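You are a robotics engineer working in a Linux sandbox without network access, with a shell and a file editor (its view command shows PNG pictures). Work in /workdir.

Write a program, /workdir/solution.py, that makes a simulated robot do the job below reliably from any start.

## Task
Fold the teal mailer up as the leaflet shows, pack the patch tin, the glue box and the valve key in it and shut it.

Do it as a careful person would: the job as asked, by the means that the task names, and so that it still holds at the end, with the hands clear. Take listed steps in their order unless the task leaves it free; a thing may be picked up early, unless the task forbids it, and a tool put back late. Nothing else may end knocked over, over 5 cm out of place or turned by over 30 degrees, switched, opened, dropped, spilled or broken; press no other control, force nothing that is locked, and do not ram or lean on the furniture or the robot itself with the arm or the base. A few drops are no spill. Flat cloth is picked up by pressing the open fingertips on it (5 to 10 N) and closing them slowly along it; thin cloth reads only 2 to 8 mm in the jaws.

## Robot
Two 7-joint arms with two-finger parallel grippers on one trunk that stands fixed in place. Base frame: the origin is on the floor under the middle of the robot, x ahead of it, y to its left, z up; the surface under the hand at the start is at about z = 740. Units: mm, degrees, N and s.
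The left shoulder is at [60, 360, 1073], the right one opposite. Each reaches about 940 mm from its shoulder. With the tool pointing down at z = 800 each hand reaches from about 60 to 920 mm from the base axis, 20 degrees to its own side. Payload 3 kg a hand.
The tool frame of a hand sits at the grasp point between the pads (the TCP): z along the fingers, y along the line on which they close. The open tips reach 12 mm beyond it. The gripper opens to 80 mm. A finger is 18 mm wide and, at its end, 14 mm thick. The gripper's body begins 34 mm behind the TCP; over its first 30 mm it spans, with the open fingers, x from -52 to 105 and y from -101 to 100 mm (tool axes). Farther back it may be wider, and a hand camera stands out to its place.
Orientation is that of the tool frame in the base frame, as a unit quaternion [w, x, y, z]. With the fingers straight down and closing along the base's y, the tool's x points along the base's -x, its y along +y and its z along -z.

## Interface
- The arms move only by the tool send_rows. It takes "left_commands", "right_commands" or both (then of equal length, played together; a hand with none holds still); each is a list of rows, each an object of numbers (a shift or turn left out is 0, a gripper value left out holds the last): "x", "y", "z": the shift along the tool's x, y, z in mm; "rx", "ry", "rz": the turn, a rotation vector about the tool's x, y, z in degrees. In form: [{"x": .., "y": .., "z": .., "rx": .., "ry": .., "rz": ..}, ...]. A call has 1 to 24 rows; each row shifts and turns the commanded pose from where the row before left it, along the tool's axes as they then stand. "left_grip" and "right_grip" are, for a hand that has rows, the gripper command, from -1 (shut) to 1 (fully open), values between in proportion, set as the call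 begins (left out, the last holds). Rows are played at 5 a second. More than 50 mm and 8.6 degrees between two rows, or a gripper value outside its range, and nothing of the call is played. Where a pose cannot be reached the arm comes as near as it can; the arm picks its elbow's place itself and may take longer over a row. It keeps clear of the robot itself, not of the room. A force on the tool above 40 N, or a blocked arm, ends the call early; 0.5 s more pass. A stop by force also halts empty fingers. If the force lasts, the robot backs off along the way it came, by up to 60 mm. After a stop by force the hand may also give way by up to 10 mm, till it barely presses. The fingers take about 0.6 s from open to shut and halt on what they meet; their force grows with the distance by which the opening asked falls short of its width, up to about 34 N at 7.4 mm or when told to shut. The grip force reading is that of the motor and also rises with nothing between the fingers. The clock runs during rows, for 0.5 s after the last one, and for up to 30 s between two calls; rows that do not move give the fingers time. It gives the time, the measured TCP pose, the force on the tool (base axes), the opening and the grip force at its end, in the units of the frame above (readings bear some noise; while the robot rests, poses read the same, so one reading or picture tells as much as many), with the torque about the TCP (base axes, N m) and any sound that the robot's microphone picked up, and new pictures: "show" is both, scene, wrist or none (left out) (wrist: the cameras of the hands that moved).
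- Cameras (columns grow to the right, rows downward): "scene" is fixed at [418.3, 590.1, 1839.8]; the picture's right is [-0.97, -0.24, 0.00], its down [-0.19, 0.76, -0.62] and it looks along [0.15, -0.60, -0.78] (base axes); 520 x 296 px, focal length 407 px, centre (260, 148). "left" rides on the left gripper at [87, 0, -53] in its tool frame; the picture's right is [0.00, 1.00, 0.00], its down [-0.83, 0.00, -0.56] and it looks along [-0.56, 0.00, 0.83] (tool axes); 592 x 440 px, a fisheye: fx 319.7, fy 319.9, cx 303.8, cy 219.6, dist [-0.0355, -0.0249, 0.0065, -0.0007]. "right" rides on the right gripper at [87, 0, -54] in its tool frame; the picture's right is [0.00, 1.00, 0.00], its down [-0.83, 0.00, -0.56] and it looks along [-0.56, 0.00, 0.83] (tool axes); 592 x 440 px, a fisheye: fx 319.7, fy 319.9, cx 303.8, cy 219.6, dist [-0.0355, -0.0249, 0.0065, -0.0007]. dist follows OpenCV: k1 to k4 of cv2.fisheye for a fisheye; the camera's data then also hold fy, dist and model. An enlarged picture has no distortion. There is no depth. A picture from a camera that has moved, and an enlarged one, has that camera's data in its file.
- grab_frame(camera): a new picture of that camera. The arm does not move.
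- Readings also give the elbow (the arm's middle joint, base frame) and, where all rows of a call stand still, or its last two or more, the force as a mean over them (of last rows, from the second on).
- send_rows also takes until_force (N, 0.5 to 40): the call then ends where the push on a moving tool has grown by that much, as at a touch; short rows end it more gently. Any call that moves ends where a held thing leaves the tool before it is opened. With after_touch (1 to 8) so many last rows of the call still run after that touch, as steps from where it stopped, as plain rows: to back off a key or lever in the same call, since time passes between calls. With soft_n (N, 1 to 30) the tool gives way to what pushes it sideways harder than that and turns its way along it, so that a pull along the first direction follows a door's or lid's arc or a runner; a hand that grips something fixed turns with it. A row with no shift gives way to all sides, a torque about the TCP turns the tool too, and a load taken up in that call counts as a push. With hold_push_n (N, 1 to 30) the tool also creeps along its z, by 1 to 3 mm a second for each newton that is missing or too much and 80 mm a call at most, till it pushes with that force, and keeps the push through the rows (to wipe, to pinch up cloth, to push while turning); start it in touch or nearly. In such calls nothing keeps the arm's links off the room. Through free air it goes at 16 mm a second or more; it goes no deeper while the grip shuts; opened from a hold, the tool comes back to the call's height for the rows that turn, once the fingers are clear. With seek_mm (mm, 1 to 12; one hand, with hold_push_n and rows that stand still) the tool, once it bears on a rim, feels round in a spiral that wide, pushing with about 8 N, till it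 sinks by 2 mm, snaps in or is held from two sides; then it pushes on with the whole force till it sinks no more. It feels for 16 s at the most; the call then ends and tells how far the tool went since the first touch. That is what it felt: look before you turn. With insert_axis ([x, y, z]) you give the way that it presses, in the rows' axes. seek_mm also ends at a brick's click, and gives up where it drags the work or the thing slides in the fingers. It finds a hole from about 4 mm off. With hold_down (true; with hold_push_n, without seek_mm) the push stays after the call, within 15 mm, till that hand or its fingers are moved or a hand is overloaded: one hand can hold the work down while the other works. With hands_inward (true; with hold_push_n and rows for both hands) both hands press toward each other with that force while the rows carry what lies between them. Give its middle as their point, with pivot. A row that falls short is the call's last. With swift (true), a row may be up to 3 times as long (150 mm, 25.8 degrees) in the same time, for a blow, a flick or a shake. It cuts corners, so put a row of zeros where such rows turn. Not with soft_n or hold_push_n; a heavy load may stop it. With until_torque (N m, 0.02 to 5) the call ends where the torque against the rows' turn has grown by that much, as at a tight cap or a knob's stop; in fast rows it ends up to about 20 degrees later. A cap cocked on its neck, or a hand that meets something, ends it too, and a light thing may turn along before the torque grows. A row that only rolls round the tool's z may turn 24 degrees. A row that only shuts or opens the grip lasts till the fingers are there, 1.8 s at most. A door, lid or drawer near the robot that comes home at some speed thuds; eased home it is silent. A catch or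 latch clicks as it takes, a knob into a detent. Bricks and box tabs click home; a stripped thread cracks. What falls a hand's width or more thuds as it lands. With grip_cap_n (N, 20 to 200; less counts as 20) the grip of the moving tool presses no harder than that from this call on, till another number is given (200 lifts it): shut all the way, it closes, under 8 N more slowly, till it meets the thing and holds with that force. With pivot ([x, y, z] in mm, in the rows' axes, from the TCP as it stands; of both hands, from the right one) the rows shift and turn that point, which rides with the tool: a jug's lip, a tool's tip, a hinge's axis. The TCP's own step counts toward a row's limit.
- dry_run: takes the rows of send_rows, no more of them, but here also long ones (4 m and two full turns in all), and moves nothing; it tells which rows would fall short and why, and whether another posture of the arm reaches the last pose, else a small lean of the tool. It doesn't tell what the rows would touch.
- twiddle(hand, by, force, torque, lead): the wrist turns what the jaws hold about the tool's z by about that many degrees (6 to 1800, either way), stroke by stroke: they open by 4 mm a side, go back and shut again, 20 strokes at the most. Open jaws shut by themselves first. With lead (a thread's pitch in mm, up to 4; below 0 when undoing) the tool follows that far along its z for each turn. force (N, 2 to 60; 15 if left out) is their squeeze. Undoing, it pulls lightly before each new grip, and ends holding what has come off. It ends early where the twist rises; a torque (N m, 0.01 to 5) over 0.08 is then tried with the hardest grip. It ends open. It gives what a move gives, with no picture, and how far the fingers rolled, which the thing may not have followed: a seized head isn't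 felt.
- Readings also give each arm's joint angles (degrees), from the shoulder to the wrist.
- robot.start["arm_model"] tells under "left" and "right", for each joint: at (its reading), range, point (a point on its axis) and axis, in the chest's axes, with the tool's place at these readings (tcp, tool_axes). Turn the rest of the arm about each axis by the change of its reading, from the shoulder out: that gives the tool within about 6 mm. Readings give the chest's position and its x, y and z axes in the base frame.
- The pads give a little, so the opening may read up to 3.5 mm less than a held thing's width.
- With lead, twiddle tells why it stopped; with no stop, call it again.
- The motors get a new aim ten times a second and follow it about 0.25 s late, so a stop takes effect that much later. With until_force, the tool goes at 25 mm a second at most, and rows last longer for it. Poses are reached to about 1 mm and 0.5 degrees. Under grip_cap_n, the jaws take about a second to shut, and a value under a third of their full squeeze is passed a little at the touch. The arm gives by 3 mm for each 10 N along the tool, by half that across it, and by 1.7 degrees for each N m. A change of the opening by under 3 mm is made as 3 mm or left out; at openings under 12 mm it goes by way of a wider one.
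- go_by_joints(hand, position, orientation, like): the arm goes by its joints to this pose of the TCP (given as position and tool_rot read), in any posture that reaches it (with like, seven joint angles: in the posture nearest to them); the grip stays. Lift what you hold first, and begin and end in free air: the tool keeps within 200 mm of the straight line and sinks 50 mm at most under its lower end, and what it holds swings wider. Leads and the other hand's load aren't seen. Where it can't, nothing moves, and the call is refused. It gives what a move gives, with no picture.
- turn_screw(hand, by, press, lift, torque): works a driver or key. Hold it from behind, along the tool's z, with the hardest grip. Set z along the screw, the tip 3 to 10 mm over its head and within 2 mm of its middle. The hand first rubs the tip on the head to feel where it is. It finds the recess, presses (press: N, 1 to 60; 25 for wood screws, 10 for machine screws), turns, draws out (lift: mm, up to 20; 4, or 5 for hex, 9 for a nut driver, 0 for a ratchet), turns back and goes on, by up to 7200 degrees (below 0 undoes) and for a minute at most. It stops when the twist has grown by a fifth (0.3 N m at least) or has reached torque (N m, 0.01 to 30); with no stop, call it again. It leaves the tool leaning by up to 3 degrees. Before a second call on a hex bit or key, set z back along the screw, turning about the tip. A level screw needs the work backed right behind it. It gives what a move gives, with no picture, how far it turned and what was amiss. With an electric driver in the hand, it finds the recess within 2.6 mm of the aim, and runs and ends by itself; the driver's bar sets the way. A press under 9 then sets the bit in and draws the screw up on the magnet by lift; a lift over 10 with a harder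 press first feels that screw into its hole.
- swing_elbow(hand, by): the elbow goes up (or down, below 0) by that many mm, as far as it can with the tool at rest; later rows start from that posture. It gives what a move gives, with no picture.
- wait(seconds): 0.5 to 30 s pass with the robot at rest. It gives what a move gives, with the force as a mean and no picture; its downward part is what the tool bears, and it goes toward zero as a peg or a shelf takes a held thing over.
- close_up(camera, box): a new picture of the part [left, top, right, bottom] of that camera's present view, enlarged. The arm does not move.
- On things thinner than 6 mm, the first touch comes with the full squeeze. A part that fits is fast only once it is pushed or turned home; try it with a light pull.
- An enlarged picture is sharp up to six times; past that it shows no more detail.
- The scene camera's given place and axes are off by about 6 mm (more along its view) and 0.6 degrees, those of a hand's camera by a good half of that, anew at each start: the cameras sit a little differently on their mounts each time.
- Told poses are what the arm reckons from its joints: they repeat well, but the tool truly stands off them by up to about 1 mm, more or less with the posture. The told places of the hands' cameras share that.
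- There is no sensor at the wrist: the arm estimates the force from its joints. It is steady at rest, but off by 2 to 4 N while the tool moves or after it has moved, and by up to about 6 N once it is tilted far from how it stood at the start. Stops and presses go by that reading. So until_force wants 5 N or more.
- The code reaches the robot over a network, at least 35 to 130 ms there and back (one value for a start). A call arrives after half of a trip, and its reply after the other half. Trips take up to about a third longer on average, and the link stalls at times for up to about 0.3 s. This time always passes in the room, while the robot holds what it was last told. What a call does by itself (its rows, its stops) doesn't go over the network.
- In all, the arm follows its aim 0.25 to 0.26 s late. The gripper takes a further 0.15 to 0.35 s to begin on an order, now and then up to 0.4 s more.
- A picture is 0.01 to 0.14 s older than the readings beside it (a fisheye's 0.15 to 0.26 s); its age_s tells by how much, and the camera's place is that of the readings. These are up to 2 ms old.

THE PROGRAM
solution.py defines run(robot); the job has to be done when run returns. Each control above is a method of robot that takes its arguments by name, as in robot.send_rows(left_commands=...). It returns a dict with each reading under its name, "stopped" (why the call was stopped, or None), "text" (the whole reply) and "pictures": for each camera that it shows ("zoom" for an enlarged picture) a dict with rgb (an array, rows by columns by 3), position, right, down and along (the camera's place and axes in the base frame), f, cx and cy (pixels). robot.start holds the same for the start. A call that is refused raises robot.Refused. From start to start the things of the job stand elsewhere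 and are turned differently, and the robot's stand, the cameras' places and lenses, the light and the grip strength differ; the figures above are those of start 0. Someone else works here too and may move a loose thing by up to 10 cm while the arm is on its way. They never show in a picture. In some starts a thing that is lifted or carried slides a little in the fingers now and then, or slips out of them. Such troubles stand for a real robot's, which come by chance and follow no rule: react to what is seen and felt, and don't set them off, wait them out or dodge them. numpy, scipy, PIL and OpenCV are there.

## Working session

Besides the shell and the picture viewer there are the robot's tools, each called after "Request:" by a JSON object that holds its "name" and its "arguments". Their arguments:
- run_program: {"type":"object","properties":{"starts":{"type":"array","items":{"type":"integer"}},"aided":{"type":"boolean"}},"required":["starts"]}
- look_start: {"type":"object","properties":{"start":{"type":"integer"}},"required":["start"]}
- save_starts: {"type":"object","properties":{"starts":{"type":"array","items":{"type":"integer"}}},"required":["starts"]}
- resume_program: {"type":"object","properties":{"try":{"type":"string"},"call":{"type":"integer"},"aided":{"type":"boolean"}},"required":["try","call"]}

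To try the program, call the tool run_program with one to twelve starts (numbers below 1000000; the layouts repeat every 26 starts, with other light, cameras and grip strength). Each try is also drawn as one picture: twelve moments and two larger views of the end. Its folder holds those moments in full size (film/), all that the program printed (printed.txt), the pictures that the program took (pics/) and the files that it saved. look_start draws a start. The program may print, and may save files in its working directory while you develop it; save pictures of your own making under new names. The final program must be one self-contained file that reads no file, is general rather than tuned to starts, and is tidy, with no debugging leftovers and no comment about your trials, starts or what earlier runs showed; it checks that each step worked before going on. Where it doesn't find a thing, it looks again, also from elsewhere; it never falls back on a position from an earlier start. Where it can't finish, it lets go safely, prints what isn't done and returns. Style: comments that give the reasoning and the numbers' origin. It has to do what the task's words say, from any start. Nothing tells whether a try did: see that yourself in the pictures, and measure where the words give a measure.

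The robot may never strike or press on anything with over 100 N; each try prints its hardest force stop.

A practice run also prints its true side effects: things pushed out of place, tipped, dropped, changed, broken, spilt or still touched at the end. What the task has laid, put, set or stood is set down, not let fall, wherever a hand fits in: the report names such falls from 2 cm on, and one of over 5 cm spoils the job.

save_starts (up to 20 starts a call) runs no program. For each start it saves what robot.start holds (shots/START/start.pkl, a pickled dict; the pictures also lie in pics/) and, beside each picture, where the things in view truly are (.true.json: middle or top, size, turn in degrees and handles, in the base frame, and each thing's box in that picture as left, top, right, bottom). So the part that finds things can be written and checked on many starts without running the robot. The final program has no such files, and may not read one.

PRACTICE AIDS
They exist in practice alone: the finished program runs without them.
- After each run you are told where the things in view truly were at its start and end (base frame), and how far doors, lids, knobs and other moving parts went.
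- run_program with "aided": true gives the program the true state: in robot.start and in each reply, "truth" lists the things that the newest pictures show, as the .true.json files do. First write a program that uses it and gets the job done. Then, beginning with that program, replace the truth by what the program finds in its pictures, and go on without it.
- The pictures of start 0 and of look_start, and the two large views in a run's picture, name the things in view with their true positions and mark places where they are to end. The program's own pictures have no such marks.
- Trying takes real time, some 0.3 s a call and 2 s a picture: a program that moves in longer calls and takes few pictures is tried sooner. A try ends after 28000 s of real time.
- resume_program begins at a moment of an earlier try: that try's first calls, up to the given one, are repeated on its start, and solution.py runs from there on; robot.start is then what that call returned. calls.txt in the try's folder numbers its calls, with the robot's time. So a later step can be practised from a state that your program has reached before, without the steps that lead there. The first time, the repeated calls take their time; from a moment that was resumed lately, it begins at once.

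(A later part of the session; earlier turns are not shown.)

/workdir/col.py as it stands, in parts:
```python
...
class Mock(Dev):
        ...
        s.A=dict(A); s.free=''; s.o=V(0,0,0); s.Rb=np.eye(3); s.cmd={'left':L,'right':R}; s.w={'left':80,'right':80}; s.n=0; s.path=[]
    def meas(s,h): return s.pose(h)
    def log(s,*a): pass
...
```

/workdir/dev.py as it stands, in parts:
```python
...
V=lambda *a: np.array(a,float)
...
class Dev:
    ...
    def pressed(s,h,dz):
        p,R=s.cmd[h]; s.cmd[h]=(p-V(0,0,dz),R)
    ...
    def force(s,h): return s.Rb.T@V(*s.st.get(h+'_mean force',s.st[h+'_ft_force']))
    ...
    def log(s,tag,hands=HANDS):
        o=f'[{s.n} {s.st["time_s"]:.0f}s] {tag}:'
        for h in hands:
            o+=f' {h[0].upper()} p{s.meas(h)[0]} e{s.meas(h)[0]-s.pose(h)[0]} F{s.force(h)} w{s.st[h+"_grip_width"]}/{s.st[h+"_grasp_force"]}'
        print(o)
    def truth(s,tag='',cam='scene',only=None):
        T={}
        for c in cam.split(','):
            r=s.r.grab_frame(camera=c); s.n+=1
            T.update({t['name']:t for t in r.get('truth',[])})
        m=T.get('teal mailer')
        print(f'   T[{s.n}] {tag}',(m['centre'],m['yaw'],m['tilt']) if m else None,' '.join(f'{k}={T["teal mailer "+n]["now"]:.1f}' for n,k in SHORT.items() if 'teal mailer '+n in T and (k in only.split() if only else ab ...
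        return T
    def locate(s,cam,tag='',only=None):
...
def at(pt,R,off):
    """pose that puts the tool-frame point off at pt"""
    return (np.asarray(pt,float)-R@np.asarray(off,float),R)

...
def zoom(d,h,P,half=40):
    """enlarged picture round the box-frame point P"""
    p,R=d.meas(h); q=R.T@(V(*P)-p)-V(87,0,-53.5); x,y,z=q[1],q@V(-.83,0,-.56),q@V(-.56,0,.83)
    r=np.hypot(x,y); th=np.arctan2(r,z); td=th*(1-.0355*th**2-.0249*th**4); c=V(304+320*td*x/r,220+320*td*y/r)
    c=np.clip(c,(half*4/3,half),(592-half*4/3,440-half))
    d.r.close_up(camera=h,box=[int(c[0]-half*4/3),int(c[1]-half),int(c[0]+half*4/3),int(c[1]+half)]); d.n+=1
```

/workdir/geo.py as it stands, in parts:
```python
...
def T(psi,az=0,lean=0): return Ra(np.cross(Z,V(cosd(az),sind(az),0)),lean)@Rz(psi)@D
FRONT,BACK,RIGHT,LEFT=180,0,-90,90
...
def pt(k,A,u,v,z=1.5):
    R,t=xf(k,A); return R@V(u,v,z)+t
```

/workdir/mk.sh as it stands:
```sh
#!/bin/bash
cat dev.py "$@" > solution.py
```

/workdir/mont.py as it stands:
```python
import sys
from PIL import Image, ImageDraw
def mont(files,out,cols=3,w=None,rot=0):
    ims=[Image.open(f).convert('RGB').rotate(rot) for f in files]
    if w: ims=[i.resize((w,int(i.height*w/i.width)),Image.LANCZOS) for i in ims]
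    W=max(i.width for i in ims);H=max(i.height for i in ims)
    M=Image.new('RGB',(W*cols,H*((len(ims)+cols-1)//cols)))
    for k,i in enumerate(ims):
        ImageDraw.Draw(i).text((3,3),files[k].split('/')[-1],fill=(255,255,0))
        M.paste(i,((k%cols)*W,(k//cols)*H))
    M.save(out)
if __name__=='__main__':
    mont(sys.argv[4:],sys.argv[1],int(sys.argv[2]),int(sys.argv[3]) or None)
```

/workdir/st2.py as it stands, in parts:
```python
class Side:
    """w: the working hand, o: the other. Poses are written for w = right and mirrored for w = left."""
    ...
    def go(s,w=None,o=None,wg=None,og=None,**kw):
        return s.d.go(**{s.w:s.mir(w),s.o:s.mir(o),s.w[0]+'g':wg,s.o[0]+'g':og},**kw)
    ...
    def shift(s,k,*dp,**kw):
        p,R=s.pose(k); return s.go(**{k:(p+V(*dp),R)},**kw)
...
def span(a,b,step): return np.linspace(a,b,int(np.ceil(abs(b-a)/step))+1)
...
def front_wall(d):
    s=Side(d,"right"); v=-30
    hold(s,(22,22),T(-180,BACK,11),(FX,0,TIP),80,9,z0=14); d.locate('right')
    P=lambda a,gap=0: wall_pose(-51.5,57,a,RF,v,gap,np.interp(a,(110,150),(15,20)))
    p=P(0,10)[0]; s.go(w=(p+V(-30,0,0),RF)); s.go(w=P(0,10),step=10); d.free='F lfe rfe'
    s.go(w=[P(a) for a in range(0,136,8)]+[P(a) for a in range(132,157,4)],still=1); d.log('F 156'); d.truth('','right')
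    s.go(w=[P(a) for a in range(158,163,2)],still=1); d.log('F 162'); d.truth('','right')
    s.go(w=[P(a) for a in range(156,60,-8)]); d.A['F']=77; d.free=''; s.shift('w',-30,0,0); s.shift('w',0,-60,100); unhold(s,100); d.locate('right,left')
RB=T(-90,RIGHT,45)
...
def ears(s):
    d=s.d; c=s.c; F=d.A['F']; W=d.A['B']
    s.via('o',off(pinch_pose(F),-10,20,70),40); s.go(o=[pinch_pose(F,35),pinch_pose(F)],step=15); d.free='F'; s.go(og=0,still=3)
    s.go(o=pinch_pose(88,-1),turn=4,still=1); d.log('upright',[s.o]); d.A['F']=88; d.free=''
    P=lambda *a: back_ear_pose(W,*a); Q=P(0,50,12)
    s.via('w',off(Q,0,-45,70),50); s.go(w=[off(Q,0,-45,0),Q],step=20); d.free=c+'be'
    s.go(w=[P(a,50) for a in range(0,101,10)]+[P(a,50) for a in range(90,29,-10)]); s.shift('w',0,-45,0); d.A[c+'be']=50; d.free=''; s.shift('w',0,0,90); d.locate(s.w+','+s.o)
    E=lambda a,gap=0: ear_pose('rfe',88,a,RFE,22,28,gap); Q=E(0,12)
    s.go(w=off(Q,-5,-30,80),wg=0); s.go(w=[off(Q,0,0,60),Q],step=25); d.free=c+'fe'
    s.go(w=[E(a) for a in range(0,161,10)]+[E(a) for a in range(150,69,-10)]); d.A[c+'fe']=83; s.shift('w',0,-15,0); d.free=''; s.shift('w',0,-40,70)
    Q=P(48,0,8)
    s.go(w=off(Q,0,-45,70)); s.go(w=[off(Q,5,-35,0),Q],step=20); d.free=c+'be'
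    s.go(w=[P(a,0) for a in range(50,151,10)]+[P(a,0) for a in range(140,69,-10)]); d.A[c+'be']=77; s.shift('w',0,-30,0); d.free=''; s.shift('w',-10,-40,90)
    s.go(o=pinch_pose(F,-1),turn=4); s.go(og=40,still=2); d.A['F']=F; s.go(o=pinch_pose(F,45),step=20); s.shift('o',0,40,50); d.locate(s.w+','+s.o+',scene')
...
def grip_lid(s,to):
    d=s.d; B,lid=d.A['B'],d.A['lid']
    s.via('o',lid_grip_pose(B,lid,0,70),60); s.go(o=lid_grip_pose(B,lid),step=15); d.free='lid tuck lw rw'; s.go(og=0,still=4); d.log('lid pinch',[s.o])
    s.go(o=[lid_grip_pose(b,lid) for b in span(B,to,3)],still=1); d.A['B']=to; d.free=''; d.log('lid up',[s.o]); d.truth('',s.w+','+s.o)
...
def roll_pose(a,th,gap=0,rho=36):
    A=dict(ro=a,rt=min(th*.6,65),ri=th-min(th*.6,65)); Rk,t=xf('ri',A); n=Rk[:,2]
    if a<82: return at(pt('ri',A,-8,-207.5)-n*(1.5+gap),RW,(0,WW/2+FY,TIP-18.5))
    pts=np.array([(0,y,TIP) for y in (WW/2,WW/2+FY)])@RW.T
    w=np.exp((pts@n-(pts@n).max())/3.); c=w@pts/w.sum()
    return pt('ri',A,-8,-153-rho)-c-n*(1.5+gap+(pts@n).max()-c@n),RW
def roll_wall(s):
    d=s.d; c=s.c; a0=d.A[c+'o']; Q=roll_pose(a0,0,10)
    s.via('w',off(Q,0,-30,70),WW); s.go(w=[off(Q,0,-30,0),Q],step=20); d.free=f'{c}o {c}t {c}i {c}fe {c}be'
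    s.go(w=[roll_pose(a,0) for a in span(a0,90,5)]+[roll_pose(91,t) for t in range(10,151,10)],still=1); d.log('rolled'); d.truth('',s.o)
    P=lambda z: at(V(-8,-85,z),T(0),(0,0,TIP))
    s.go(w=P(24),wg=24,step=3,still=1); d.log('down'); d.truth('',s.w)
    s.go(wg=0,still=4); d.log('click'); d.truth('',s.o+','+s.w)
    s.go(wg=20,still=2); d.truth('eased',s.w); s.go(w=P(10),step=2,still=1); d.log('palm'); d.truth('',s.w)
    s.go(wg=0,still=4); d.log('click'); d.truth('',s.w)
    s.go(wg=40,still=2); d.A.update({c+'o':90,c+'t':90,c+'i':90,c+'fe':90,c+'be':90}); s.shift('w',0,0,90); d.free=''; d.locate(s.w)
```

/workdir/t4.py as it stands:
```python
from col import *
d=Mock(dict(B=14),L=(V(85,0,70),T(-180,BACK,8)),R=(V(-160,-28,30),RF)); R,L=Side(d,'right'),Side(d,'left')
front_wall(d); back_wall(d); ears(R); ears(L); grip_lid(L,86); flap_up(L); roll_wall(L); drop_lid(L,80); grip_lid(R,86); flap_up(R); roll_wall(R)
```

View /tmp/m.png

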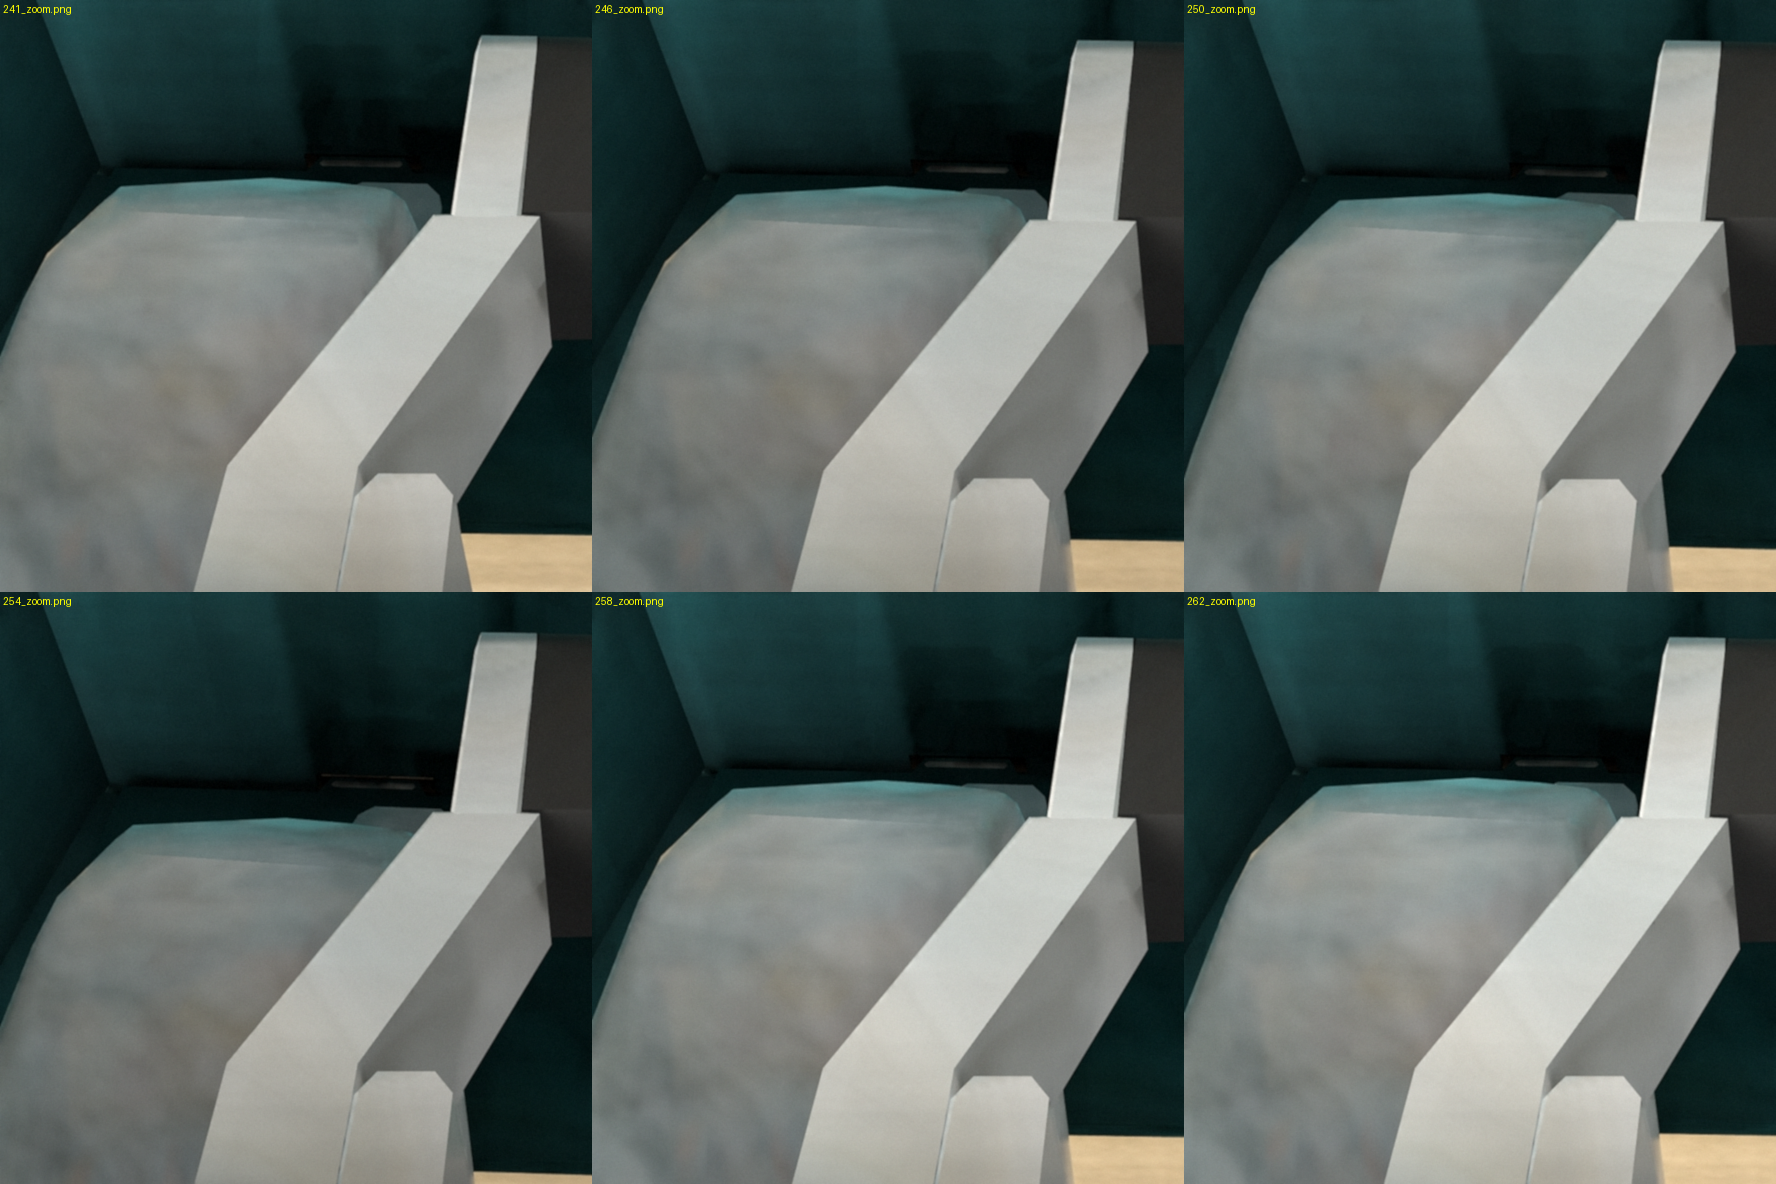

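```bash
cd /workdir && cat > e10.py <<'EOF'
def main(robot):
    d=Dev(robot); d.A.update(F=78.5,B=83,lid=4); d.locate('left,right'); R,L=Side(d,'right'),Side(d,'left')
    d.pressed('left',14); d.log('start')
    def tr(t): d.log(t,['left']); d.truth(t,'left,right','F B lfe lbe lo lt li')
    L.shift('w',0,0,8,still=1); tr('up')
    d.go(lg=10,still=8); tr('10')
    L.shift('w',0,0,-4,step=2,still=3); tr('down')
    L.shift('w',0,0,-4,step=2,still=3); tr('down')
    L.shift('w',0,0,8,still=1); tr('up')
    d.go(lg=30,still=4); tr('30')
EOF
./mk.sh geo.py st2.py e10.py
```

```text
(no output)
```

Request:
{"name": "resume_program", "arguments": {"try": "040_start15", "call": 224, "aided": true}}

```text
start 15: the program ran to its end; ended at 331 s after 20 calls; force stops 0; side effects: rk box left inner is still touched; rk box left roll is still touched; picture: runs/041_start15/film.png
truly, at the start (base frame, mm): teal mailer middle [571.0, 50.0, 742.0], turned -90.0 degrees; patch tin middle [810.0, 338.0, 748.0], turned 35.0 degrees; teal mailer inside top [575.0, 50.0, 743.0], turned -90.0 degrees; glue box middle [575.0, -290.0, 748.0], turned 49.0 degrees; valve key middle [660.0, -222.0, 748.0], turned -101.0 degrees; teal mailer left inner wall middle [573.0, 232.0, 742.0], turned to -0.0 degrees (shut 90.0, open 0.0); teal mailer left wall top middle [573.0, 200.0, 742.0], turned to -0.0 degrees (shut 90.0, open 0.0); teal mailer left outer wall middle [572.0, 168.0, 742.0], turned to 0.0 degrees (shut 90.0, open 0.0); teal mailer left back ear middle [651.0, 157.0, 741.0], turned to 0.0 degrees (shut 90.0, open 0.0); teal mailer right inner wall middle [570.0, -131.0, 742.0], turned to -0.0 degrees (shut 90.0, open 0.0); teal mailer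 left front ear middle [493.0, 159.0, 742.0], turned to 0.0 degrees (shut 90.0, open 0.0); teal mailer right wall top middle [570.0, -99.0, 742.0], turned to -0.0 degrees (shut 90.0, open 0.0); teal mailer left lid wing middle [732.0, 147.0, 741.0], turned to 0.0 degrees (shut 90.0, open 0.0); teal mailer right outer wall middle [570.0, -67.0, 742.0], turned to 0.0 degrees (shut 90.0, open 0.0); teal mailer right front ear middle [491.0, -56.0, 742.0], turned to 0.0 degrees (shut 90.0, open 0.0); teal mailer right back ear middle [649.0, -58.0, 741.0], turned to -0.0 degrees (shut 90.0, open 0.0)
truly, at the end (base frame, mm): teal mailer middle [521.0, -2.0, 742.0], turned -89.0 degrees; patch tin middle [810.0, 338.0, 748.0], turned 35.0 degrees; teal mailer inside top [525.0, -2.0, 743.0], turned -89.0 degrees; glue box middle [575.0, -290.0, 748.0], turned 49.0 degrees; valve key middle [660.0, -222.0, 748.0], turned -101.0 degrees; teal mailer left outer wall middle [520.0, 87.0, 771.0], turned to 89.0 degrees (shut 90.0, open 0.0); teal mailer left inner wall middle [521.0, 73.0, 776.0], turned to 100.8 degrees (shut 90.0, open 0.0); teal mailer left front ear middle [488.0, 83.0, 772.0], turned to 89.3 degrees (shut 90.0, open 0.0); teal mailer left wall top middle [520.0, 84.0, 801.0], turned to 63.6 degrees (shut 90.0, open 0.0); teal mailer left back ear middle [555.0, 84.0, 773.0], turned to 89.2 degrees (shut 90.0, open 0.0); teal mailer front wall middle [466.0, -3.0, 770.0], turned to 82.4 degrees (shut 90.0, open 0.0); teal mailer right front ear middle [489.0, -92.0, 772.0], turned to 77.0 degrees (shut 90.0, open 0.0); teal mailer back wall middle [578.0, -1.0, 770.0], turned to 80.1 degrees (shut 90.0, open 0.0); teal mailer right back ear middle [558.0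, -94.0, 772.0], turned to 71.2 degrees (shut 90.0, open 0.0); teal mailer left lid wing middle [590.0, 97.0, 848.0], turned to 0.4 degrees (shut 90.0, open 0.0); teal mailer right outer wall middle [523.0, -120.0, 742.0], turned to 0.0 degrees (shut 90.0, open 0.0)
truly, parts that move: teal mailer left inner wall turns from 90 (shut) to 0 (open) degrees: -0 at the start, -0 to 114.9 on the way, 100.8 at the end; teal mailer left wall top turns from 90 (shut) to 0 (open) degrees: -0 at the start, -0 to 73.9 on the way, 63.6 at the end; teal mailer left outer wall turns from 90 (shut) to 0 (open) degrees: 0 at the start, 0 to 90.2 on the way, 89 at the end; teal mailer left back ear turns from 90 (shut) to 0 (open) degrees: 0 at the start, 0 to 89.7 on the way, 89.2 at the end; teal mailer right inner wall turns from 90 (shut) to 0 (open) degrees: -0 at the start, -0 to -0 on the way, -0 at the end; teal mailer left front ear turns from 90 (shut) to 0 (open) degrees: 0 at the start, 0 to 89.7 on the way, 89.3 at the end; teal mailer right wall top turns from 90 (shut) to 0 (open) degrees: -0 at the start, -0 to -0 on the way, -0 at the end; teal mailer left lid wing turns from 90 (shut) to 0 (open) degrees: 0 at the start, 0 to 0.4 on the way, 0.4 at the end
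   T[2]  ([522.0, -3.0, 742.0], -89.0, 0) F=83.3 B=81.5 lfe=89.6 rfe=77.1 lbe=89.6 rbe=71.3 lo=90.1 lt=70.6 li=109.5
[2 318s] start: L p[-9.2 85.6 28.6] e[ 0.  0. 14.] F[-7.8  4.3 36.5] w9.2/38.5 R p[-49.7 -38.9  85.1] e[0. 0. 0.] F[ 0.3 -1.7  0.1] w0.0/29.4
[3 319s] up: L p[-9.5 85.8 28.6] e[-0.3  0.2  6. ] F[ 1.2 -0.1  8.6] w9.2/37.9
   T[5] up ([521.0, -3.0, 742.0], -89.0, 0) F=83.3 B=81.5 lfe=89.5 lbe=89.5 lo=90.0 lt=71.2 li=108.9
[6 322s] 10: L p[-9.  85.3 29.2] e[ 0.2 -0.3  6.6] F[-0.8 -0.9  3.1] w9.2/14.8
   T[8] 10 ([521.0, -3.0, 742.0], -89.0, 0) F=82.8 B=80.7 lfe=89.7 lbe=89.7 lo=90.2 lt=64.9 li=114.9
[9 325s] down: L p[-9.2 84.8 28.7] e[-0.  -0.8 10.1] F[-3.6  2.2 23.2] w10.5/15.5
   T[11] down ([522.0, -3.0, 741.0], -89.0, 0) F=82.6 B=81.2 lfe=89.5 lbe=89.5 lo=90.0 lt=69.8 li=108.6
[12 327s] down: L p[-9.  84.7 28.8] e[ 0.2 -0.9 14.2] F[-7.9  4.7 33.8] w9.2/31.9
   T[14] down ([522.0, -4.0, 742.0], -89.0, 0) F=82.6 B=81.4 lfe=89.5 lbe=89.5 lo=90.0 lt=69.9 li=110.1
[15 328s] up: L p[-9.  84.9 28.8] e[ 0.2 -0.7  6.2] F[-4.8 -0.9 21.7] w9.2/31.8
   T[17] up ([522.0, -4.0, 742.0], -89.0, 0) F=82.6 B=81.4 lfe=89.5 lbe=89.5 lo=90.0 lt=70.1 li=110.0
[18 331s] 30: L p[-9.1 84.7 29.7] e[ 0.1 -0.9  7.1] F[-1.9 -1.7  4.1] w30.3/0.1
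   T[20] 30 ([521.0, -2.0, 742.0], -89.0, 0) F=82.4 B=80.1 lfe=89.3 lbe=89.2 lo=89.0 lt=63.6 li=100.8
```

```bash
cd /workdir && ls runs/027_start7/pics/*.png | tr '\n' ' '; python mont.py /tmp/m.png 4 450 $(ls runs/027_start7/pics/*zoom*.png | head -12)
```

```text
runs/027_start7/pics/000_left.png runs/027_start7/pics/000_right.png runs/027_start7/pics/000_scene.png runs/027_start7/pics/005_zoom.png runs/027_start7/pics/006_right.png runs/027_start7/pics/009_zoom.png runs/027_start7/pics/010_right.png runs/027_start7/pics/012_zoom.png runs/027_start7/pics/013_right.png runs/027_start7/pics/015_zoom.png runs/027_start7/pics/016_right.png 
```

View /tmp/m.png

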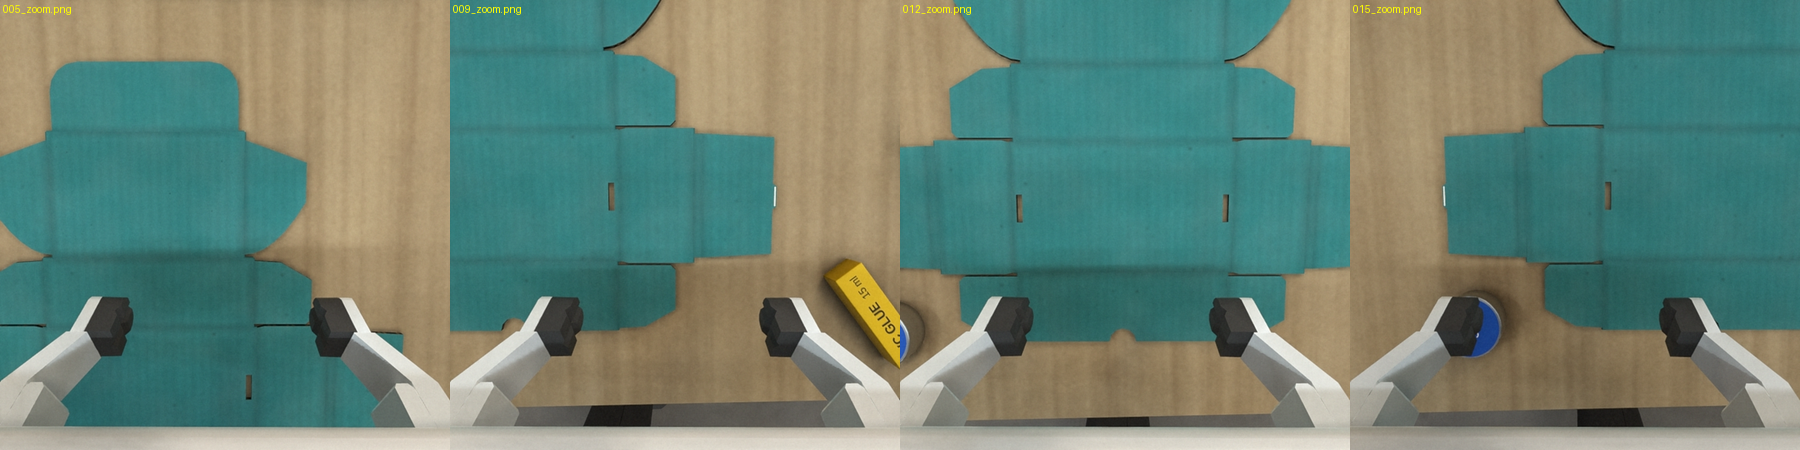

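```bash
cd /workdir && cat > e10.py <<'EOF'
CAM=V(87,0,-53.5)
def main(robot):
    d=Dev(robot); d.A.update(F=78.5,B=83,lid=4); d.locate('left,right'); R,L=Side(d,'right'),Side(d,'left')
    tab=pt('li',d.A,0,208.5); print(tab,d.o,d.Rb[:2,0])
    L.shift('w',0,-20,40)
    d.go(left=(V(-50,240,170),T(-45))); d.go(left=(V(-50,240,170),T(0)),lg=80)
    d.go(left=at(tab+V(-85,0,45),T(0,FRONT,20),CAM)); zoom(d,'left',tab,40); d.truth('','left')
    d.go(left=at(tab+V(-5,10,110),T(0,FRONT,30),CAM)); zoom(d,'left',tab,40); zoom(d,'left',pt('lt',d.A,0,150),60); d.truth('','left')
    d.go(left=at(V(-70,105,180),T(0,FRONT,30),CAM)); d.go(left=at(V(-75,82,135),T(0,FRONT,30),CAM)); zoom(d,'left',(0,82,3),40); zoom(d,'left',(0,82,3),100); d.truth('','left')
EOF
./mk.sh geo.py st2.py e10.py
```

```text
(no output)
```

Request:
{"name": "resume_program", "arguments": {"try": "038_start15", "call": 157, "aided": true}}

```text
start 15: the program ran to its end; ended at 269 s after 17 calls; force stops 0; side effects: rk box lid is still touched; rk box flap is still touched; picture: runs/042_start15/film.png
truly, at the start (base frame, mm): teal mailer middle [571.0, 50.0, 742.0], turned -90.0 degrees; patch tin middle [810.0, 338.0, 748.0], turned 35.0 degrees; teal mailer inside top [575.0, 50.0, 743.0], turned -90.0 degrees; glue box middle [575.0, -290.0, 748.0], turned 49.0 degrees; valve key middle [660.0, -222.0, 748.0], turned -101.0 degrees; teal mailer left inner wall middle [573.0, 232.0, 742.0], turned to -0.0 degrees (shut 90.0, open 0.0); teal mailer left wall top middle [573.0, 200.0, 742.0], turned to -0.0 degrees (shut 90.0, open 0.0); teal mailer left outer wall middle [572.0, 168.0, 742.0], turned to 0.0 degrees (shut 90.0, open 0.0); teal mailer left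 back ear middle [651.0, 157.0, 741.0], turned to 0.0 degrees (shut 90.0, open 0.0); teal mailer right inner wall middle [570.0, -131.0, 742.0], turned to -0.0 degrees (shut 90.0, open 0.0); teal mailer left front ear middle [493.0, 159.0, 742.0], turned to 0.0 degrees (shut 90.0, open 0.0); teal mailer right wall top middle [570.0, -99.0, 742.0], turned to -0.0 degrees (shut 90.0, open 0.0); teal mailer left lid wing middle [732.0, 147.0, 741.0], turned to 0.0 degrees (shut 90.0, open 0.0); teal mailer right outer wall middle [570.0, -67.0, 742.0], turned to 0.0 degrees (shut 90.0, open 0.0); teal mailer right front ear middle [491.0, -56.0, 742.0], turned to 0.0 degrees (shut 90.0, open 0.0); teal mailer right back ear middle [649.0, -58.0, 741.0], turned to -0.0 degrees (shut 90.0, open 0.0)
truly, at the end (base frame, mm): teal mailer middle [519.0, -3.0, 742.0], turned -89.0 degrees; patch tin middle [810.0, 338.0, 748.0], turned 35.0 degrees; teal mailer inside top [523.0, -3.0, 743.0], turned -89.0 degrees; glue box middle [575.0, -290.0, 748.0], turned 49.0 degrees; valve key middle [660.0, -222.0, 748.0], turned -101.0 degrees; teal mailer left lid wing middle [578.0, 97.0, 849.0], turned to 0.4 degrees (shut 90.0, open 0.0); teal mailer right lid wing middle [582.0, -100.0, 849.0], turned to 1.2 degrees (shut 90.0, open 0.0); teal mailer tuck flap middle [584.0, -1.0, 924.0], turned to 0.5 degrees (shut 90.0, open 0.0); teal mailer lid middle [580.0, -1.0, 849.0], turned to 4.4 degrees (shut 90.0, open 0.0); teal mailer left back ear middle [551.0, 90.0, 772.0], turned to 72.0 degrees (shut 90.0, open 0.0); teal mailer left front ear middle [481.0, 87.0, 773.0], turned to 77.3 degrees (shut 90.0, open 0.0); teal mailer left wall top middle [516.0, 138.0, 773.0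], turned to 1.3 degrees (shut 90.0, open 0.0); teal mailer left inner wall middle [516.0, 165.0, 791.0], turned to 1.4 degrees (shut 90.0, open 0.0); teal mailer left outer wall middle [517.0, 111.0, 757.0], turned to 30.9 degrees (shut 90.0, open 0.0); teal mailer back wall middle [574.0, -2.0, 770.0], turned to 82.7 degrees (shut 90.0, open 0.0); teal mailer right back ear middle [555.0, -94.0, 772.0], turned to 71.4 degrees (shut 90.0, open 0.0)
truly, parts that move: teal mailer left inner wall turns from 90 (shut) to 0 (open) degrees: -0 at the start, -0 to 7.1 on the way, 1.4 at the end; teal mailer left wall top turns from 90 (shut) to 0 (open) degrees: -0 at the start, -0.1 to 8 on the way, 1.3 at the end; teal mailer left outer wall turns from 90 (shut) to 0 (open) degrees: 0 at the start, 0 to 31.1 on the way, 30.9 at the end; teal mailer left back ear turns from 90 (shut) to 0 (open) degrees: 0 at the start, -5.6 to 72.1 on the way, 72 at the end; teal mailer right inner wall turns from 90 (shut) to 0 (open) degrees: -0 at the start, -0 to -0 on the way, -0 at the end; teal mailer left front ear turns from 90 (shut) to 0 (open) degrees: 0 at the start, -25.6 to 90.8 on the way, 77.3 at the end; teal mailer right wall top turns from 90 (shut) to 0 (open) degrees: -0 at the start, -0 to -0 on the way, -0 at the end; teal mailer left lid wing turns from 90 (shut) to 0 (open) degrees: 0 at the start, 0 to 0.5 on the way, 0.4 at the end
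   T[2]  ([519.0, -3.0, 742.0], -89.0, 0) B=82.6 rfe=77.2 rbe=71.4 lo=31.1 lt=1.3 li=1.4 ro=0.9 lid=4.5 rw=1.2
[  0.  189.7  66.1] [518.9  -2.8 740. ] [1. 0.]
   T[8]  ([519.0, -3.0, 742.0], -89.0, 0) B=82.7 lfe=77.3 lbe=72.0 rbe=71.4 lo=31.0 lt=1.3 li=1.4 lid=4.4 rw=1.2
   T[12]  ([519.0, -3.0, 742.0], -89.0, 0) B=82.7 rfe=77.2 lbe=72.0 rbe=71.4 lt=1.3 li=1.4 ro=0.8 lid=4.4 rw=1.2
   T[17]  ([519.0, -3.0, 742.0], -89.0, 0) B=82.7 lfe=77.3 lbe=72.0 rbe=71.4 lo=30.9 lt=1.3 li=1.4 lid=4.4 rw=1.2
```

```bash
cd /workdir && p=$(ls -d runs/* | tail -1)/pics; ls $p; python mont.py /tmp/m.png 3 0 $p/*zoom*.png
```

```text
189_left.json
189_left.png
190_left.json
190_left.png
191_right.json
191_right.png
197_zoom.json
197_zoom.png
198_left.json
198_left.png
200_zoom.json
200_zoom.png
201_zoom.json
201_zoom.png
202_left.json
202_left.png
205_zoom.json
205_zoom.png
206_zoom.json
206_zoom.png
207_left.json
207_left.png
```

View /tmp/m.png

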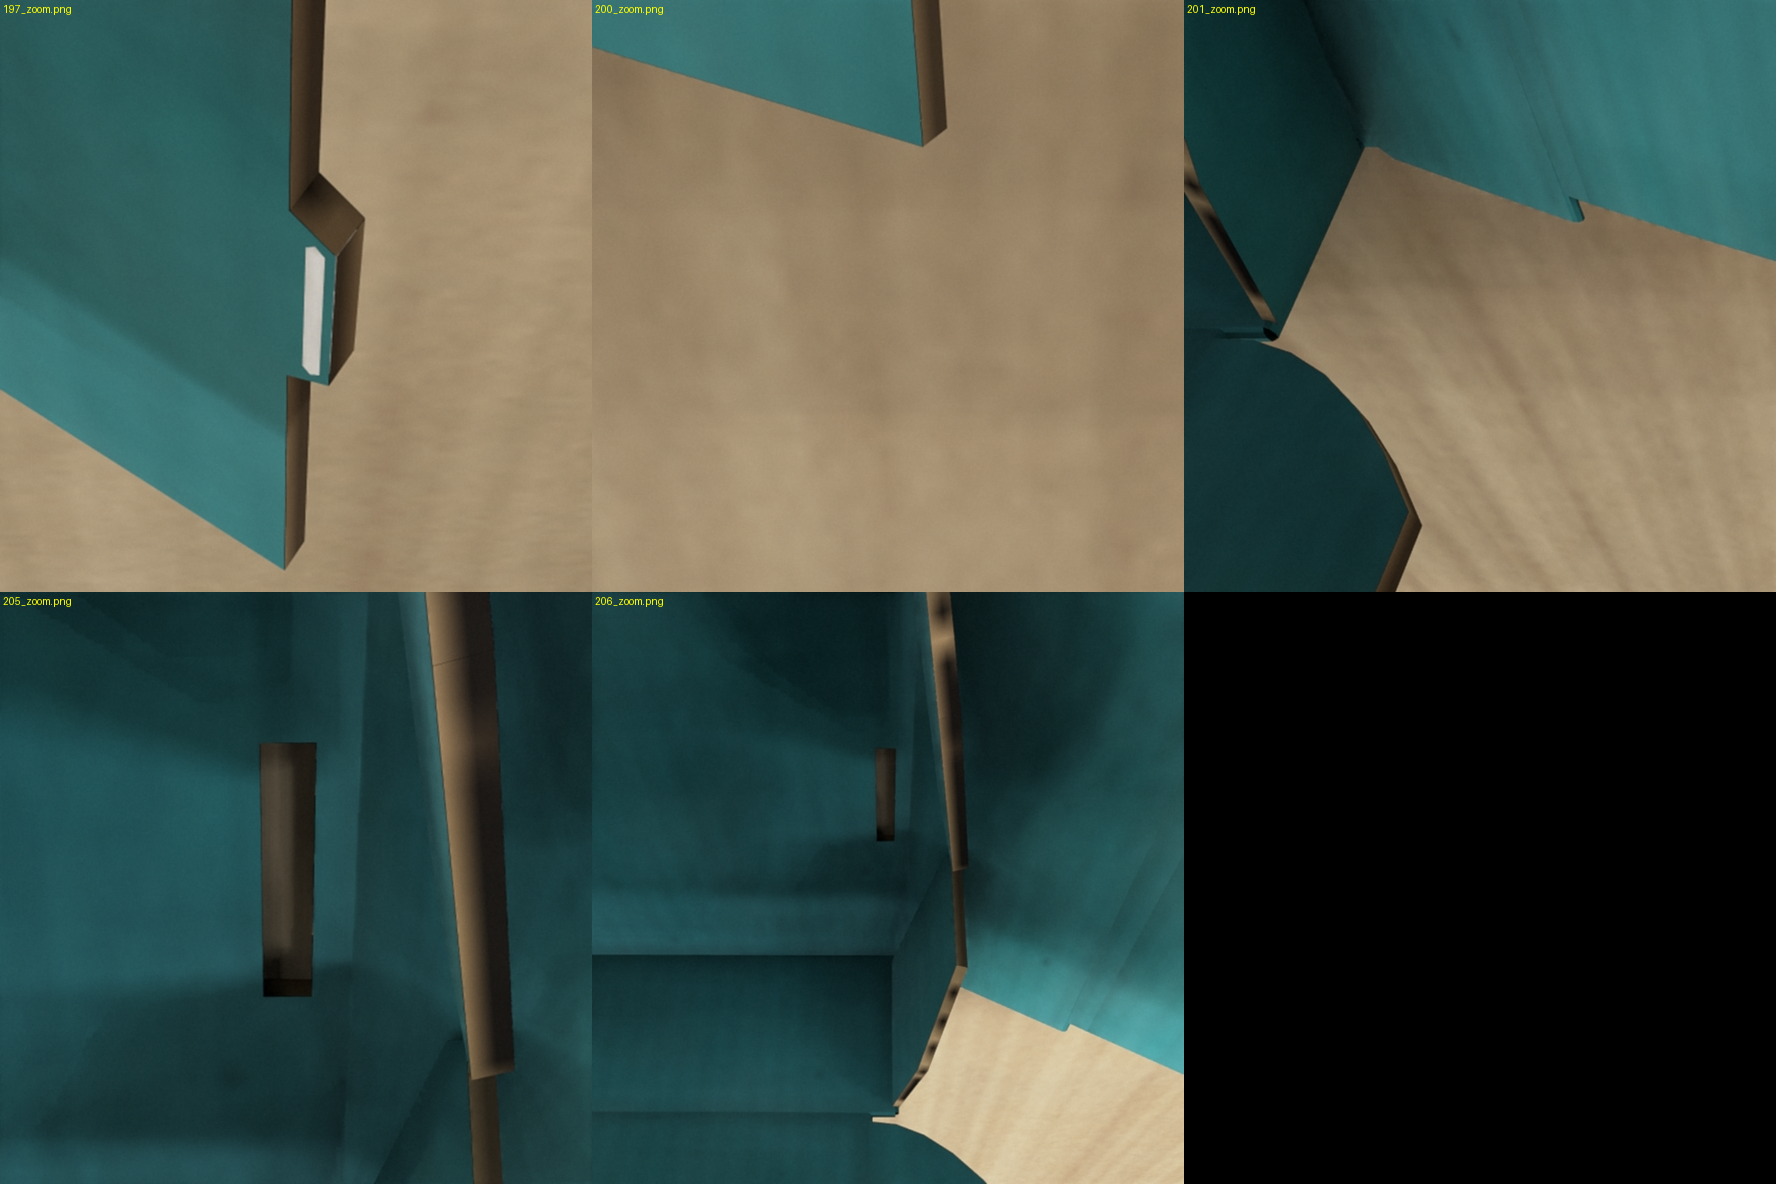

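```bash
cd /workdir && python - <<'EOF'
s=open('st2.py').read()
s=s.replace("np.interp(a,(110,150),(15,20))","np.interp(a,(100,140),(15,3))")
s=s.replace("""    s.go(w=[P(a) for a in range(158,163,2)],still=1); d.log('F 162'); d.truth('','right')
""","""    for a in (160,164,167):
        s.go(w=P(a),step=2,still=1); d.log(f'F {a}'); d.truth('','right')
        if d.force('right')[2]>26: break
""")
s=s.replace("""s.go(w=[E(a) for a in range(0,161,10)]+[E(a) for a in range(150,69,-10)]); d.A[c+'fe']=83;""","""s.go(w=[E(a) for a in range(0,181,10)],still=1); d.log('ear'); d.truth('',s.w+','+s.o); s.go(w=[E(a) for a in range(170,79,-10)]); d.A[c+'fe']=88;""")
s=s.replace("""    s.go(wg=20,still=2); d.truth('eased',s.w); s.go(w=P(10),step=2,still=1); d.log('palm'); d.truth('',s.w)
    s.go(wg=0,still=4); d.log('click'); d.truth('',s.w)
""","")
s=s.replace("""    s.go(w=[roll_pose(a,0) for a in span(a0,90,5)]+[roll_pose(91,t) for t in range(10,151,10)],still=1); d.log('rolled'); d.truth('',s.o)
""","""    s.go(w=[roll_pose(a,0) for a in span(a0,90,5)]+[roll_pose(91,t) for t in range(10,31,10)],still=1); d.log('up'); d.truth('',s.o+','+s.w)
    for t0 in (40,70,100,130): s.go(w=[roll_pose(91,t) for t in range(t0,t0+21,10)],still=1); d.log('rolled'); d.truth('',s.o+','+s.w)
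""")
s=s.replace("""    d=s.d; B,lid=d.A['B'],d.A['lid']
""","""    d=s.d; d.locate(s.o+','+s.w+',scene'); B,lid=d.A['B'],d.A['lid']
""")
open('st2.py','w').write(s)
EOF
cat > e9.py <<'EOF'
def main(robot):
    d=Dev(robot); d.A['B']=14; d.locate('left,right'); R,L=Side(d,'right'),Side(d,'left')
    for f,a in ((front_wall,(d,)),(back_wall,(d,)),(ears,(R,)),(ears,(L,)),(grip_lid,(L,92)),(flap_up,(L,)),(roll_wall,(L,))):
        print('@@',f.__name__,d.n); f(*a)
EOF
./mk.sh geo.py st2.py e9.py; sed -i 's/    def meas(s,h): return s.pose(h)/    def meas(s,h): return s.pose(h)\n    def force(s,h): return V(0,0,0)/' col.py; python t4.py | head -12
```

```text
front_wall 60 ['left'] {'cam/lid': 0.6}
front_wall 62 ['right'] {'cam/TABLE': -48.9, 'body/TABLE': -0.4}
front_wall 62 ['right'] {'cam/TABLE': -48.9, 'body/TABLE': -0.4}
front_wall 63 ['right'] {'cam/TABLE': -38.9, 'f+/Oblk': -0.4, 'blk/Ol7': 4.2, 'body/Oblk': -4.4, 'blk/Obody': 1.8}
front_wall 65 ['right'] {'cam/TABLE': -5.2, 'body/Oblk': -4.7, 'f+/Oblk': 0.8, 'blk/Obody': 4.0, 'blk/Ol7': 5.7}
front_wall 65 ['right'] {'cam/TABLE': -8.8, 'body/Oblk': -2.7, 'f+/Oblk': 3.3, 'blk/Obody': 3.5, 'blk/Ol7': 7.1}
front_wall 65 ['right'] {'cam/TABLE': -11.5, 'body/Oblk': -4.0, 'blk/Obody': 2.2, 'f+/Oblk': 5.8, 'blk/Ol7': 7.6}
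front_wall 67 ['right'] {'body/Oblk': -4.4, 'cam/TABLE': -1.8, 'blk/Obody': 1.8, 'f+/Oblk': 1.9, 'blk/Ol7': 4.2}
back_wall 79 ['right'] {'body/rw': 0.4}
back_wall 81 ['left'] {'f+/li': -7.5, 'f-/li': -7.3}
ears 102 ['right'] {'body/rw': -6.5}
ears 103 ['right'] {'body/rw': -5.5, 'cam/rfe': -2.4}
```

Request:
{"name": "resume_program", "arguments": {"try": "029_start15", "call": 34, "aided": true}}

```text
start 15: the program ran to its end; ended at 155 s after 64 calls; force stops 1, the hardest at 40 N; side effects: rk box front is still touched; rk box right front ear is still touched; picture: runs/043_start15/film.png
truly, at the start (base frame, mm): teal mailer middle [571.0, 50.0, 742.0], turned -90.0 degrees; patch tin middle [810.0, 338.0, 748.0], turned 35.0 degrees; teal mailer inside top [575.0, 50.0, 743.0], turned -90.0 degrees; glue box middle [575.0, -290.0, 748.0], turned 49.0 degrees; valve key middle [660.0, -222.0, 748.0], turned -101.0 degrees; teal mailer left inner wall middle [573.0, 232.0, 742.0], turned to -0.0 degrees (shut 90.0, open 0.0); teal mailer left wall top middle [573.0, 200.0, 742.0], turned to -0.0 degrees (shut 90.0, open 0.0); teal mailer left outer wall middle [572.0, 168.0, 742.0], turned to 0.0 degrees (shut 90.0, open 0.0); teal mailer left back ear middle [651.0, 157.0, 741.0], turned to 0.0 degrees (shut 90.0, open 0.0); teal mailer right inner wall middle [570.0, -131.0, 742.0], turned to -0.0 degrees (shut 90.0, open 0.0); teal mailer left front ear middle [493.0, 159.0, 742.0], turned to 0.0 degrees (shut 90.0, open 0.0); teal mailer right wall top middle [570.0, -99.0, 742.0], turned to -0.0 degrees (shut 90.0, open 0.0); teal mailer left lid wing middle [732.0, 147.0, 741.0], turned to 0.0 degrees (shut 90.0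, open 0.0); teal mailer right outer wall middle [570.0, -67.0, 742.0], turned to 0.0 degrees (shut 90.0, open 0.0); teal mailer right front ear middle [491.0, -56.0, 742.0], turned to 0.0 degrees (shut 90.0, open 0.0); teal mailer right back ear middle [649.0, -58.0, 741.0], turned to -0.0 degrees (shut 90.0, open 0.0)
truly, at the end (base frame, mm): teal mailer middle [523.0, 2.0, 742.0], turned -88.0 degrees; patch tin middle [810.0, 338.0, 748.0], turned 35.0 degrees; teal mailer inside top [527.0, 2.0, 743.0], turned -88.0 degrees; glue box middle [575.0, -290.0, 748.0], turned 49.0 degrees; valve key middle [660.0, -222.0, 748.0], turned -101.0 degrees; teal mailer right front ear middle [459.0, -102.0, 769.0], turned to -40.7 degrees (shut 90.0, open 0.0); teal mailer left front ear middle [453.0, 102.0, 769.0], turned to -37.3 degrees (shut 90.0, open 0.0); teal mailer front wall middle [470.0, 0.0, 770.0], turned to 88.1 degrees (shut 90.0, open 0.0); teal mailer left outer wall middle [519.0, 119.0, 742.0], turned to 0.3 degrees (shut 90.0, open 0.0); teal mailer right outer wall middle [527.0, -116.0, 742.0], turned to 0.0 degrees (shut 90.0, open 0.0); teal mailer right wall top middle [528.0, -148.0, 742.0], turned to -0.0 degrees (shut 90.0, open 0.0); teal mailer left wall top middle [518.0, 152.0, 742.0], turned to -0.1 degrees (shut 90.0, open 0.0); teal mailer right inner wall middle [529.0, -179.0, 742.0], turned to -0.0 degrees (shut 90.0, open 0.0); teal mailer left back ear middle [582.0, 111.0, 767.0], turned to -1.4 degrees (shut 90.0, open 0.0); teal mailer right back ear middle [574.0, -96.0, 774.0], turned to 48.9 degrees (shut 90.0, open 0.0); teal mailer back wall middle [586.0, 4.0, 768.0], turned to 66.1 degrees (shut 90.0, open 0.0)
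truly, parts that move: teal mailer left inner wall turns from 90 (shut) to 0 (open) degrees: -0 at the start, -0 to 0.7 on the way, 0.1 at the end; teal mailer left wall top turns from 90 (shut) to 0 (open) degrees: -0 at the start, -0.1 to 2.2 on the way, -0.1 at the end; teal mailer left outer wall turns from 90 (shut) to 0 (open) degrees: 0 at the start, 0 to 4.3 on the way, 0.3 at the end; teal mailer left back ear turns from 90 (shut) to 0 (open) degrees: 0 at the start, -5.8 to 0 on the way, -1.4 at the end; teal mailer right inner wall turns from 90 (shut) to 0 (open) degrees: -0 at the start, -0 to -0 on the way, -0 at the end; teal mailer left front ear turns from 90 (shut) to 0 (open) degrees: 0 at the start, -73.7 to 0 on the way, -37.3 at the end; teal mailer right wall top turns from 90 (shut) to 0 (open) degrees: -0 at the start, -0 to -0 on the way, -0 at the end; teal mailer left lid wing turns from 90 (shut) to 0 (open) degrees: 0 at the start, 0 to 0 on the way, 0 at the end
   T[2]  ([523.0, 0.0, 754.0], -89.0, 14) F=1.3 B=14.1 lo=1.2 ro=1.2
@@ front_wall 2
[5 54s] hold: L p[16.5 21.7 16.4] e[ 0.8 -0.3  8.7] F[-5.3  1.5 21.5] w79.9/0.1
   T[6]  ([522.0, 0.0, 741.0], -89.0, 0) F=1.3 B=13.6 lo=0.8 ro=0.8
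[10 62s] F 156: L p[20.5 21.3 16.1] e[ 3.4 -1.   8.4] F[ 1.  -4.2 18.9] w79.9/0.0 R p[-20.8 -29.1  35.2] e[-3.8  0.9  5.4] F[-10.   -2.6  13.4] w0.0/29.3
   T[11]  ([525.0, -1.0, 741.0], -89.0, 0) F=147.2 B=13.6 lfe=-28.1 rfe=-28.1
[12 63s] F 160: L p[20.5 21.4 16.1] e[ 3.4 -0.9  8.4] F[ 1.1 -3.9 19.1] w79.9/0.0 R p[-19.3 -29.   33.4] e[-3.8  1.   7.1] F[-10.4  -4.   16.9] w0.0/29.5
   T[13]  ([525.0, -1.0, 741.0], -89.0, 0) F=151.9 B=13.6 lfe=-45.5 rfe=-45.5
[14 65s] F 164: L p[20.5 21.4 16.1] e[ 3.4 -0.9  8.4] F[ 1.2 -4.  18.8] w79.9/0.1 R p[-17.4 -28.9  29.3] e[-3.2  1.1  6.5] F[-10.3  -3.7  15.8] w0.0/29.2
   T[15]  ([525.0, -1.0, 741.0], -89.0, 0) F=159.3 B=13.6 lfe=-72.2 rfe=-70.5
[16 66s] F 167: L p[20.6 21.4 16.1] e[ 3.5 -0.9  8.4] F[ 1.4 -4.2 18.7] w79.9/0.1 R p[-17.3 -28.9  29. ] e[-3.8  1.1  8.9] F[-10.5  -3.2  22.3] w0.0/29.1
   T[17]  ([525.0, -1.0, 741.0], -89.0, 0) F=159.7 B=13.6 lfe=-73.7 rfe=-70.6
   T[24]  ([524.0, 0.0, 754.0], -89.0, 13) F=90.4 B=13.2 lfe=-37.3 rfe=-36.4
@@ back_wall 24
[31 93s] hold: L p[-6.9  0.3 15.2] e[1.1 0.3 7. ] F[-3.6  0.4 15.5] w79.9/0.0
   T[37]  ([523.0, 0.0, 742.0], -88.0, 0) F=90.4 B=29.1 lfe=-37.3 rfe=-36.4 lid=0.8 tuck=1.4
[41 111s] hold: L p[  1.2 191.4  16.4] e[1.2 0.5 8.6] F[-8.  -0.5 25.5] w70.0/0.1
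[42 116s] B 145: L p[  1.2 191.3  16.4] e[1.2 0.4 8.6] F[-7.7 -0.4 25.6] w70.0/0.1 R p[-84.7 -71.1 122.1] e[-1.2 -0.3 -0.4] F[ 2.3 -2.6  0.4] w0.0/29.8
   T[43]  ([521.0, 1.0, 755.0], -89.0, 7) F=90.4 lfe=-37.3 rfe=-36.4 lbe=-5.8 lo=4.3 lt=2.1 li=0.7 lid=13.9 tuck=1.4
   T[50]  ([522.0, 0.0, 741.0], -88.0, 0) F=90.4 lfe=-37.3 lbe=-1.4 rbe=-1.1 lid=1.2 tuck=1.4
@@ ears 50
[54 132s] upright: L p[-52.4  63.3  47.1] e[0.6 1.2 0.6] F[ 0.9 -3.1  4.2] w3.1/37.7
   T[62]  ([521.0, 0.0, 742.0], -88.0, 0) F=88.3 B=67.3 lfe=-37.3 lbe=-1.4 rbe=48.9 rw=1.2
  ! 64 stopped in row 5 (right hand): the force on the tool passed its limit at 40 N (the readings are from after the stop); the commanded pose is now the measured one
[64 155s] short: L p[-51.1  65.4  47.1] e[1.  2.9 0.6] F[ 2.3 -1.4  3.4] w3.1/37.8 R p[ -75.5 -112.2   65.5] e[0. 0. 0.] F[-1.6 -3.   1.7] w9.9/0.1
{'left': [-6.2, 32.8, 42.8, 136.1, 69.6, 3.5, -129.3], 'right': [130.3, -54.1, -113.4, 140.5, -76.9, 37.0, 75.0]}
ABORT
```

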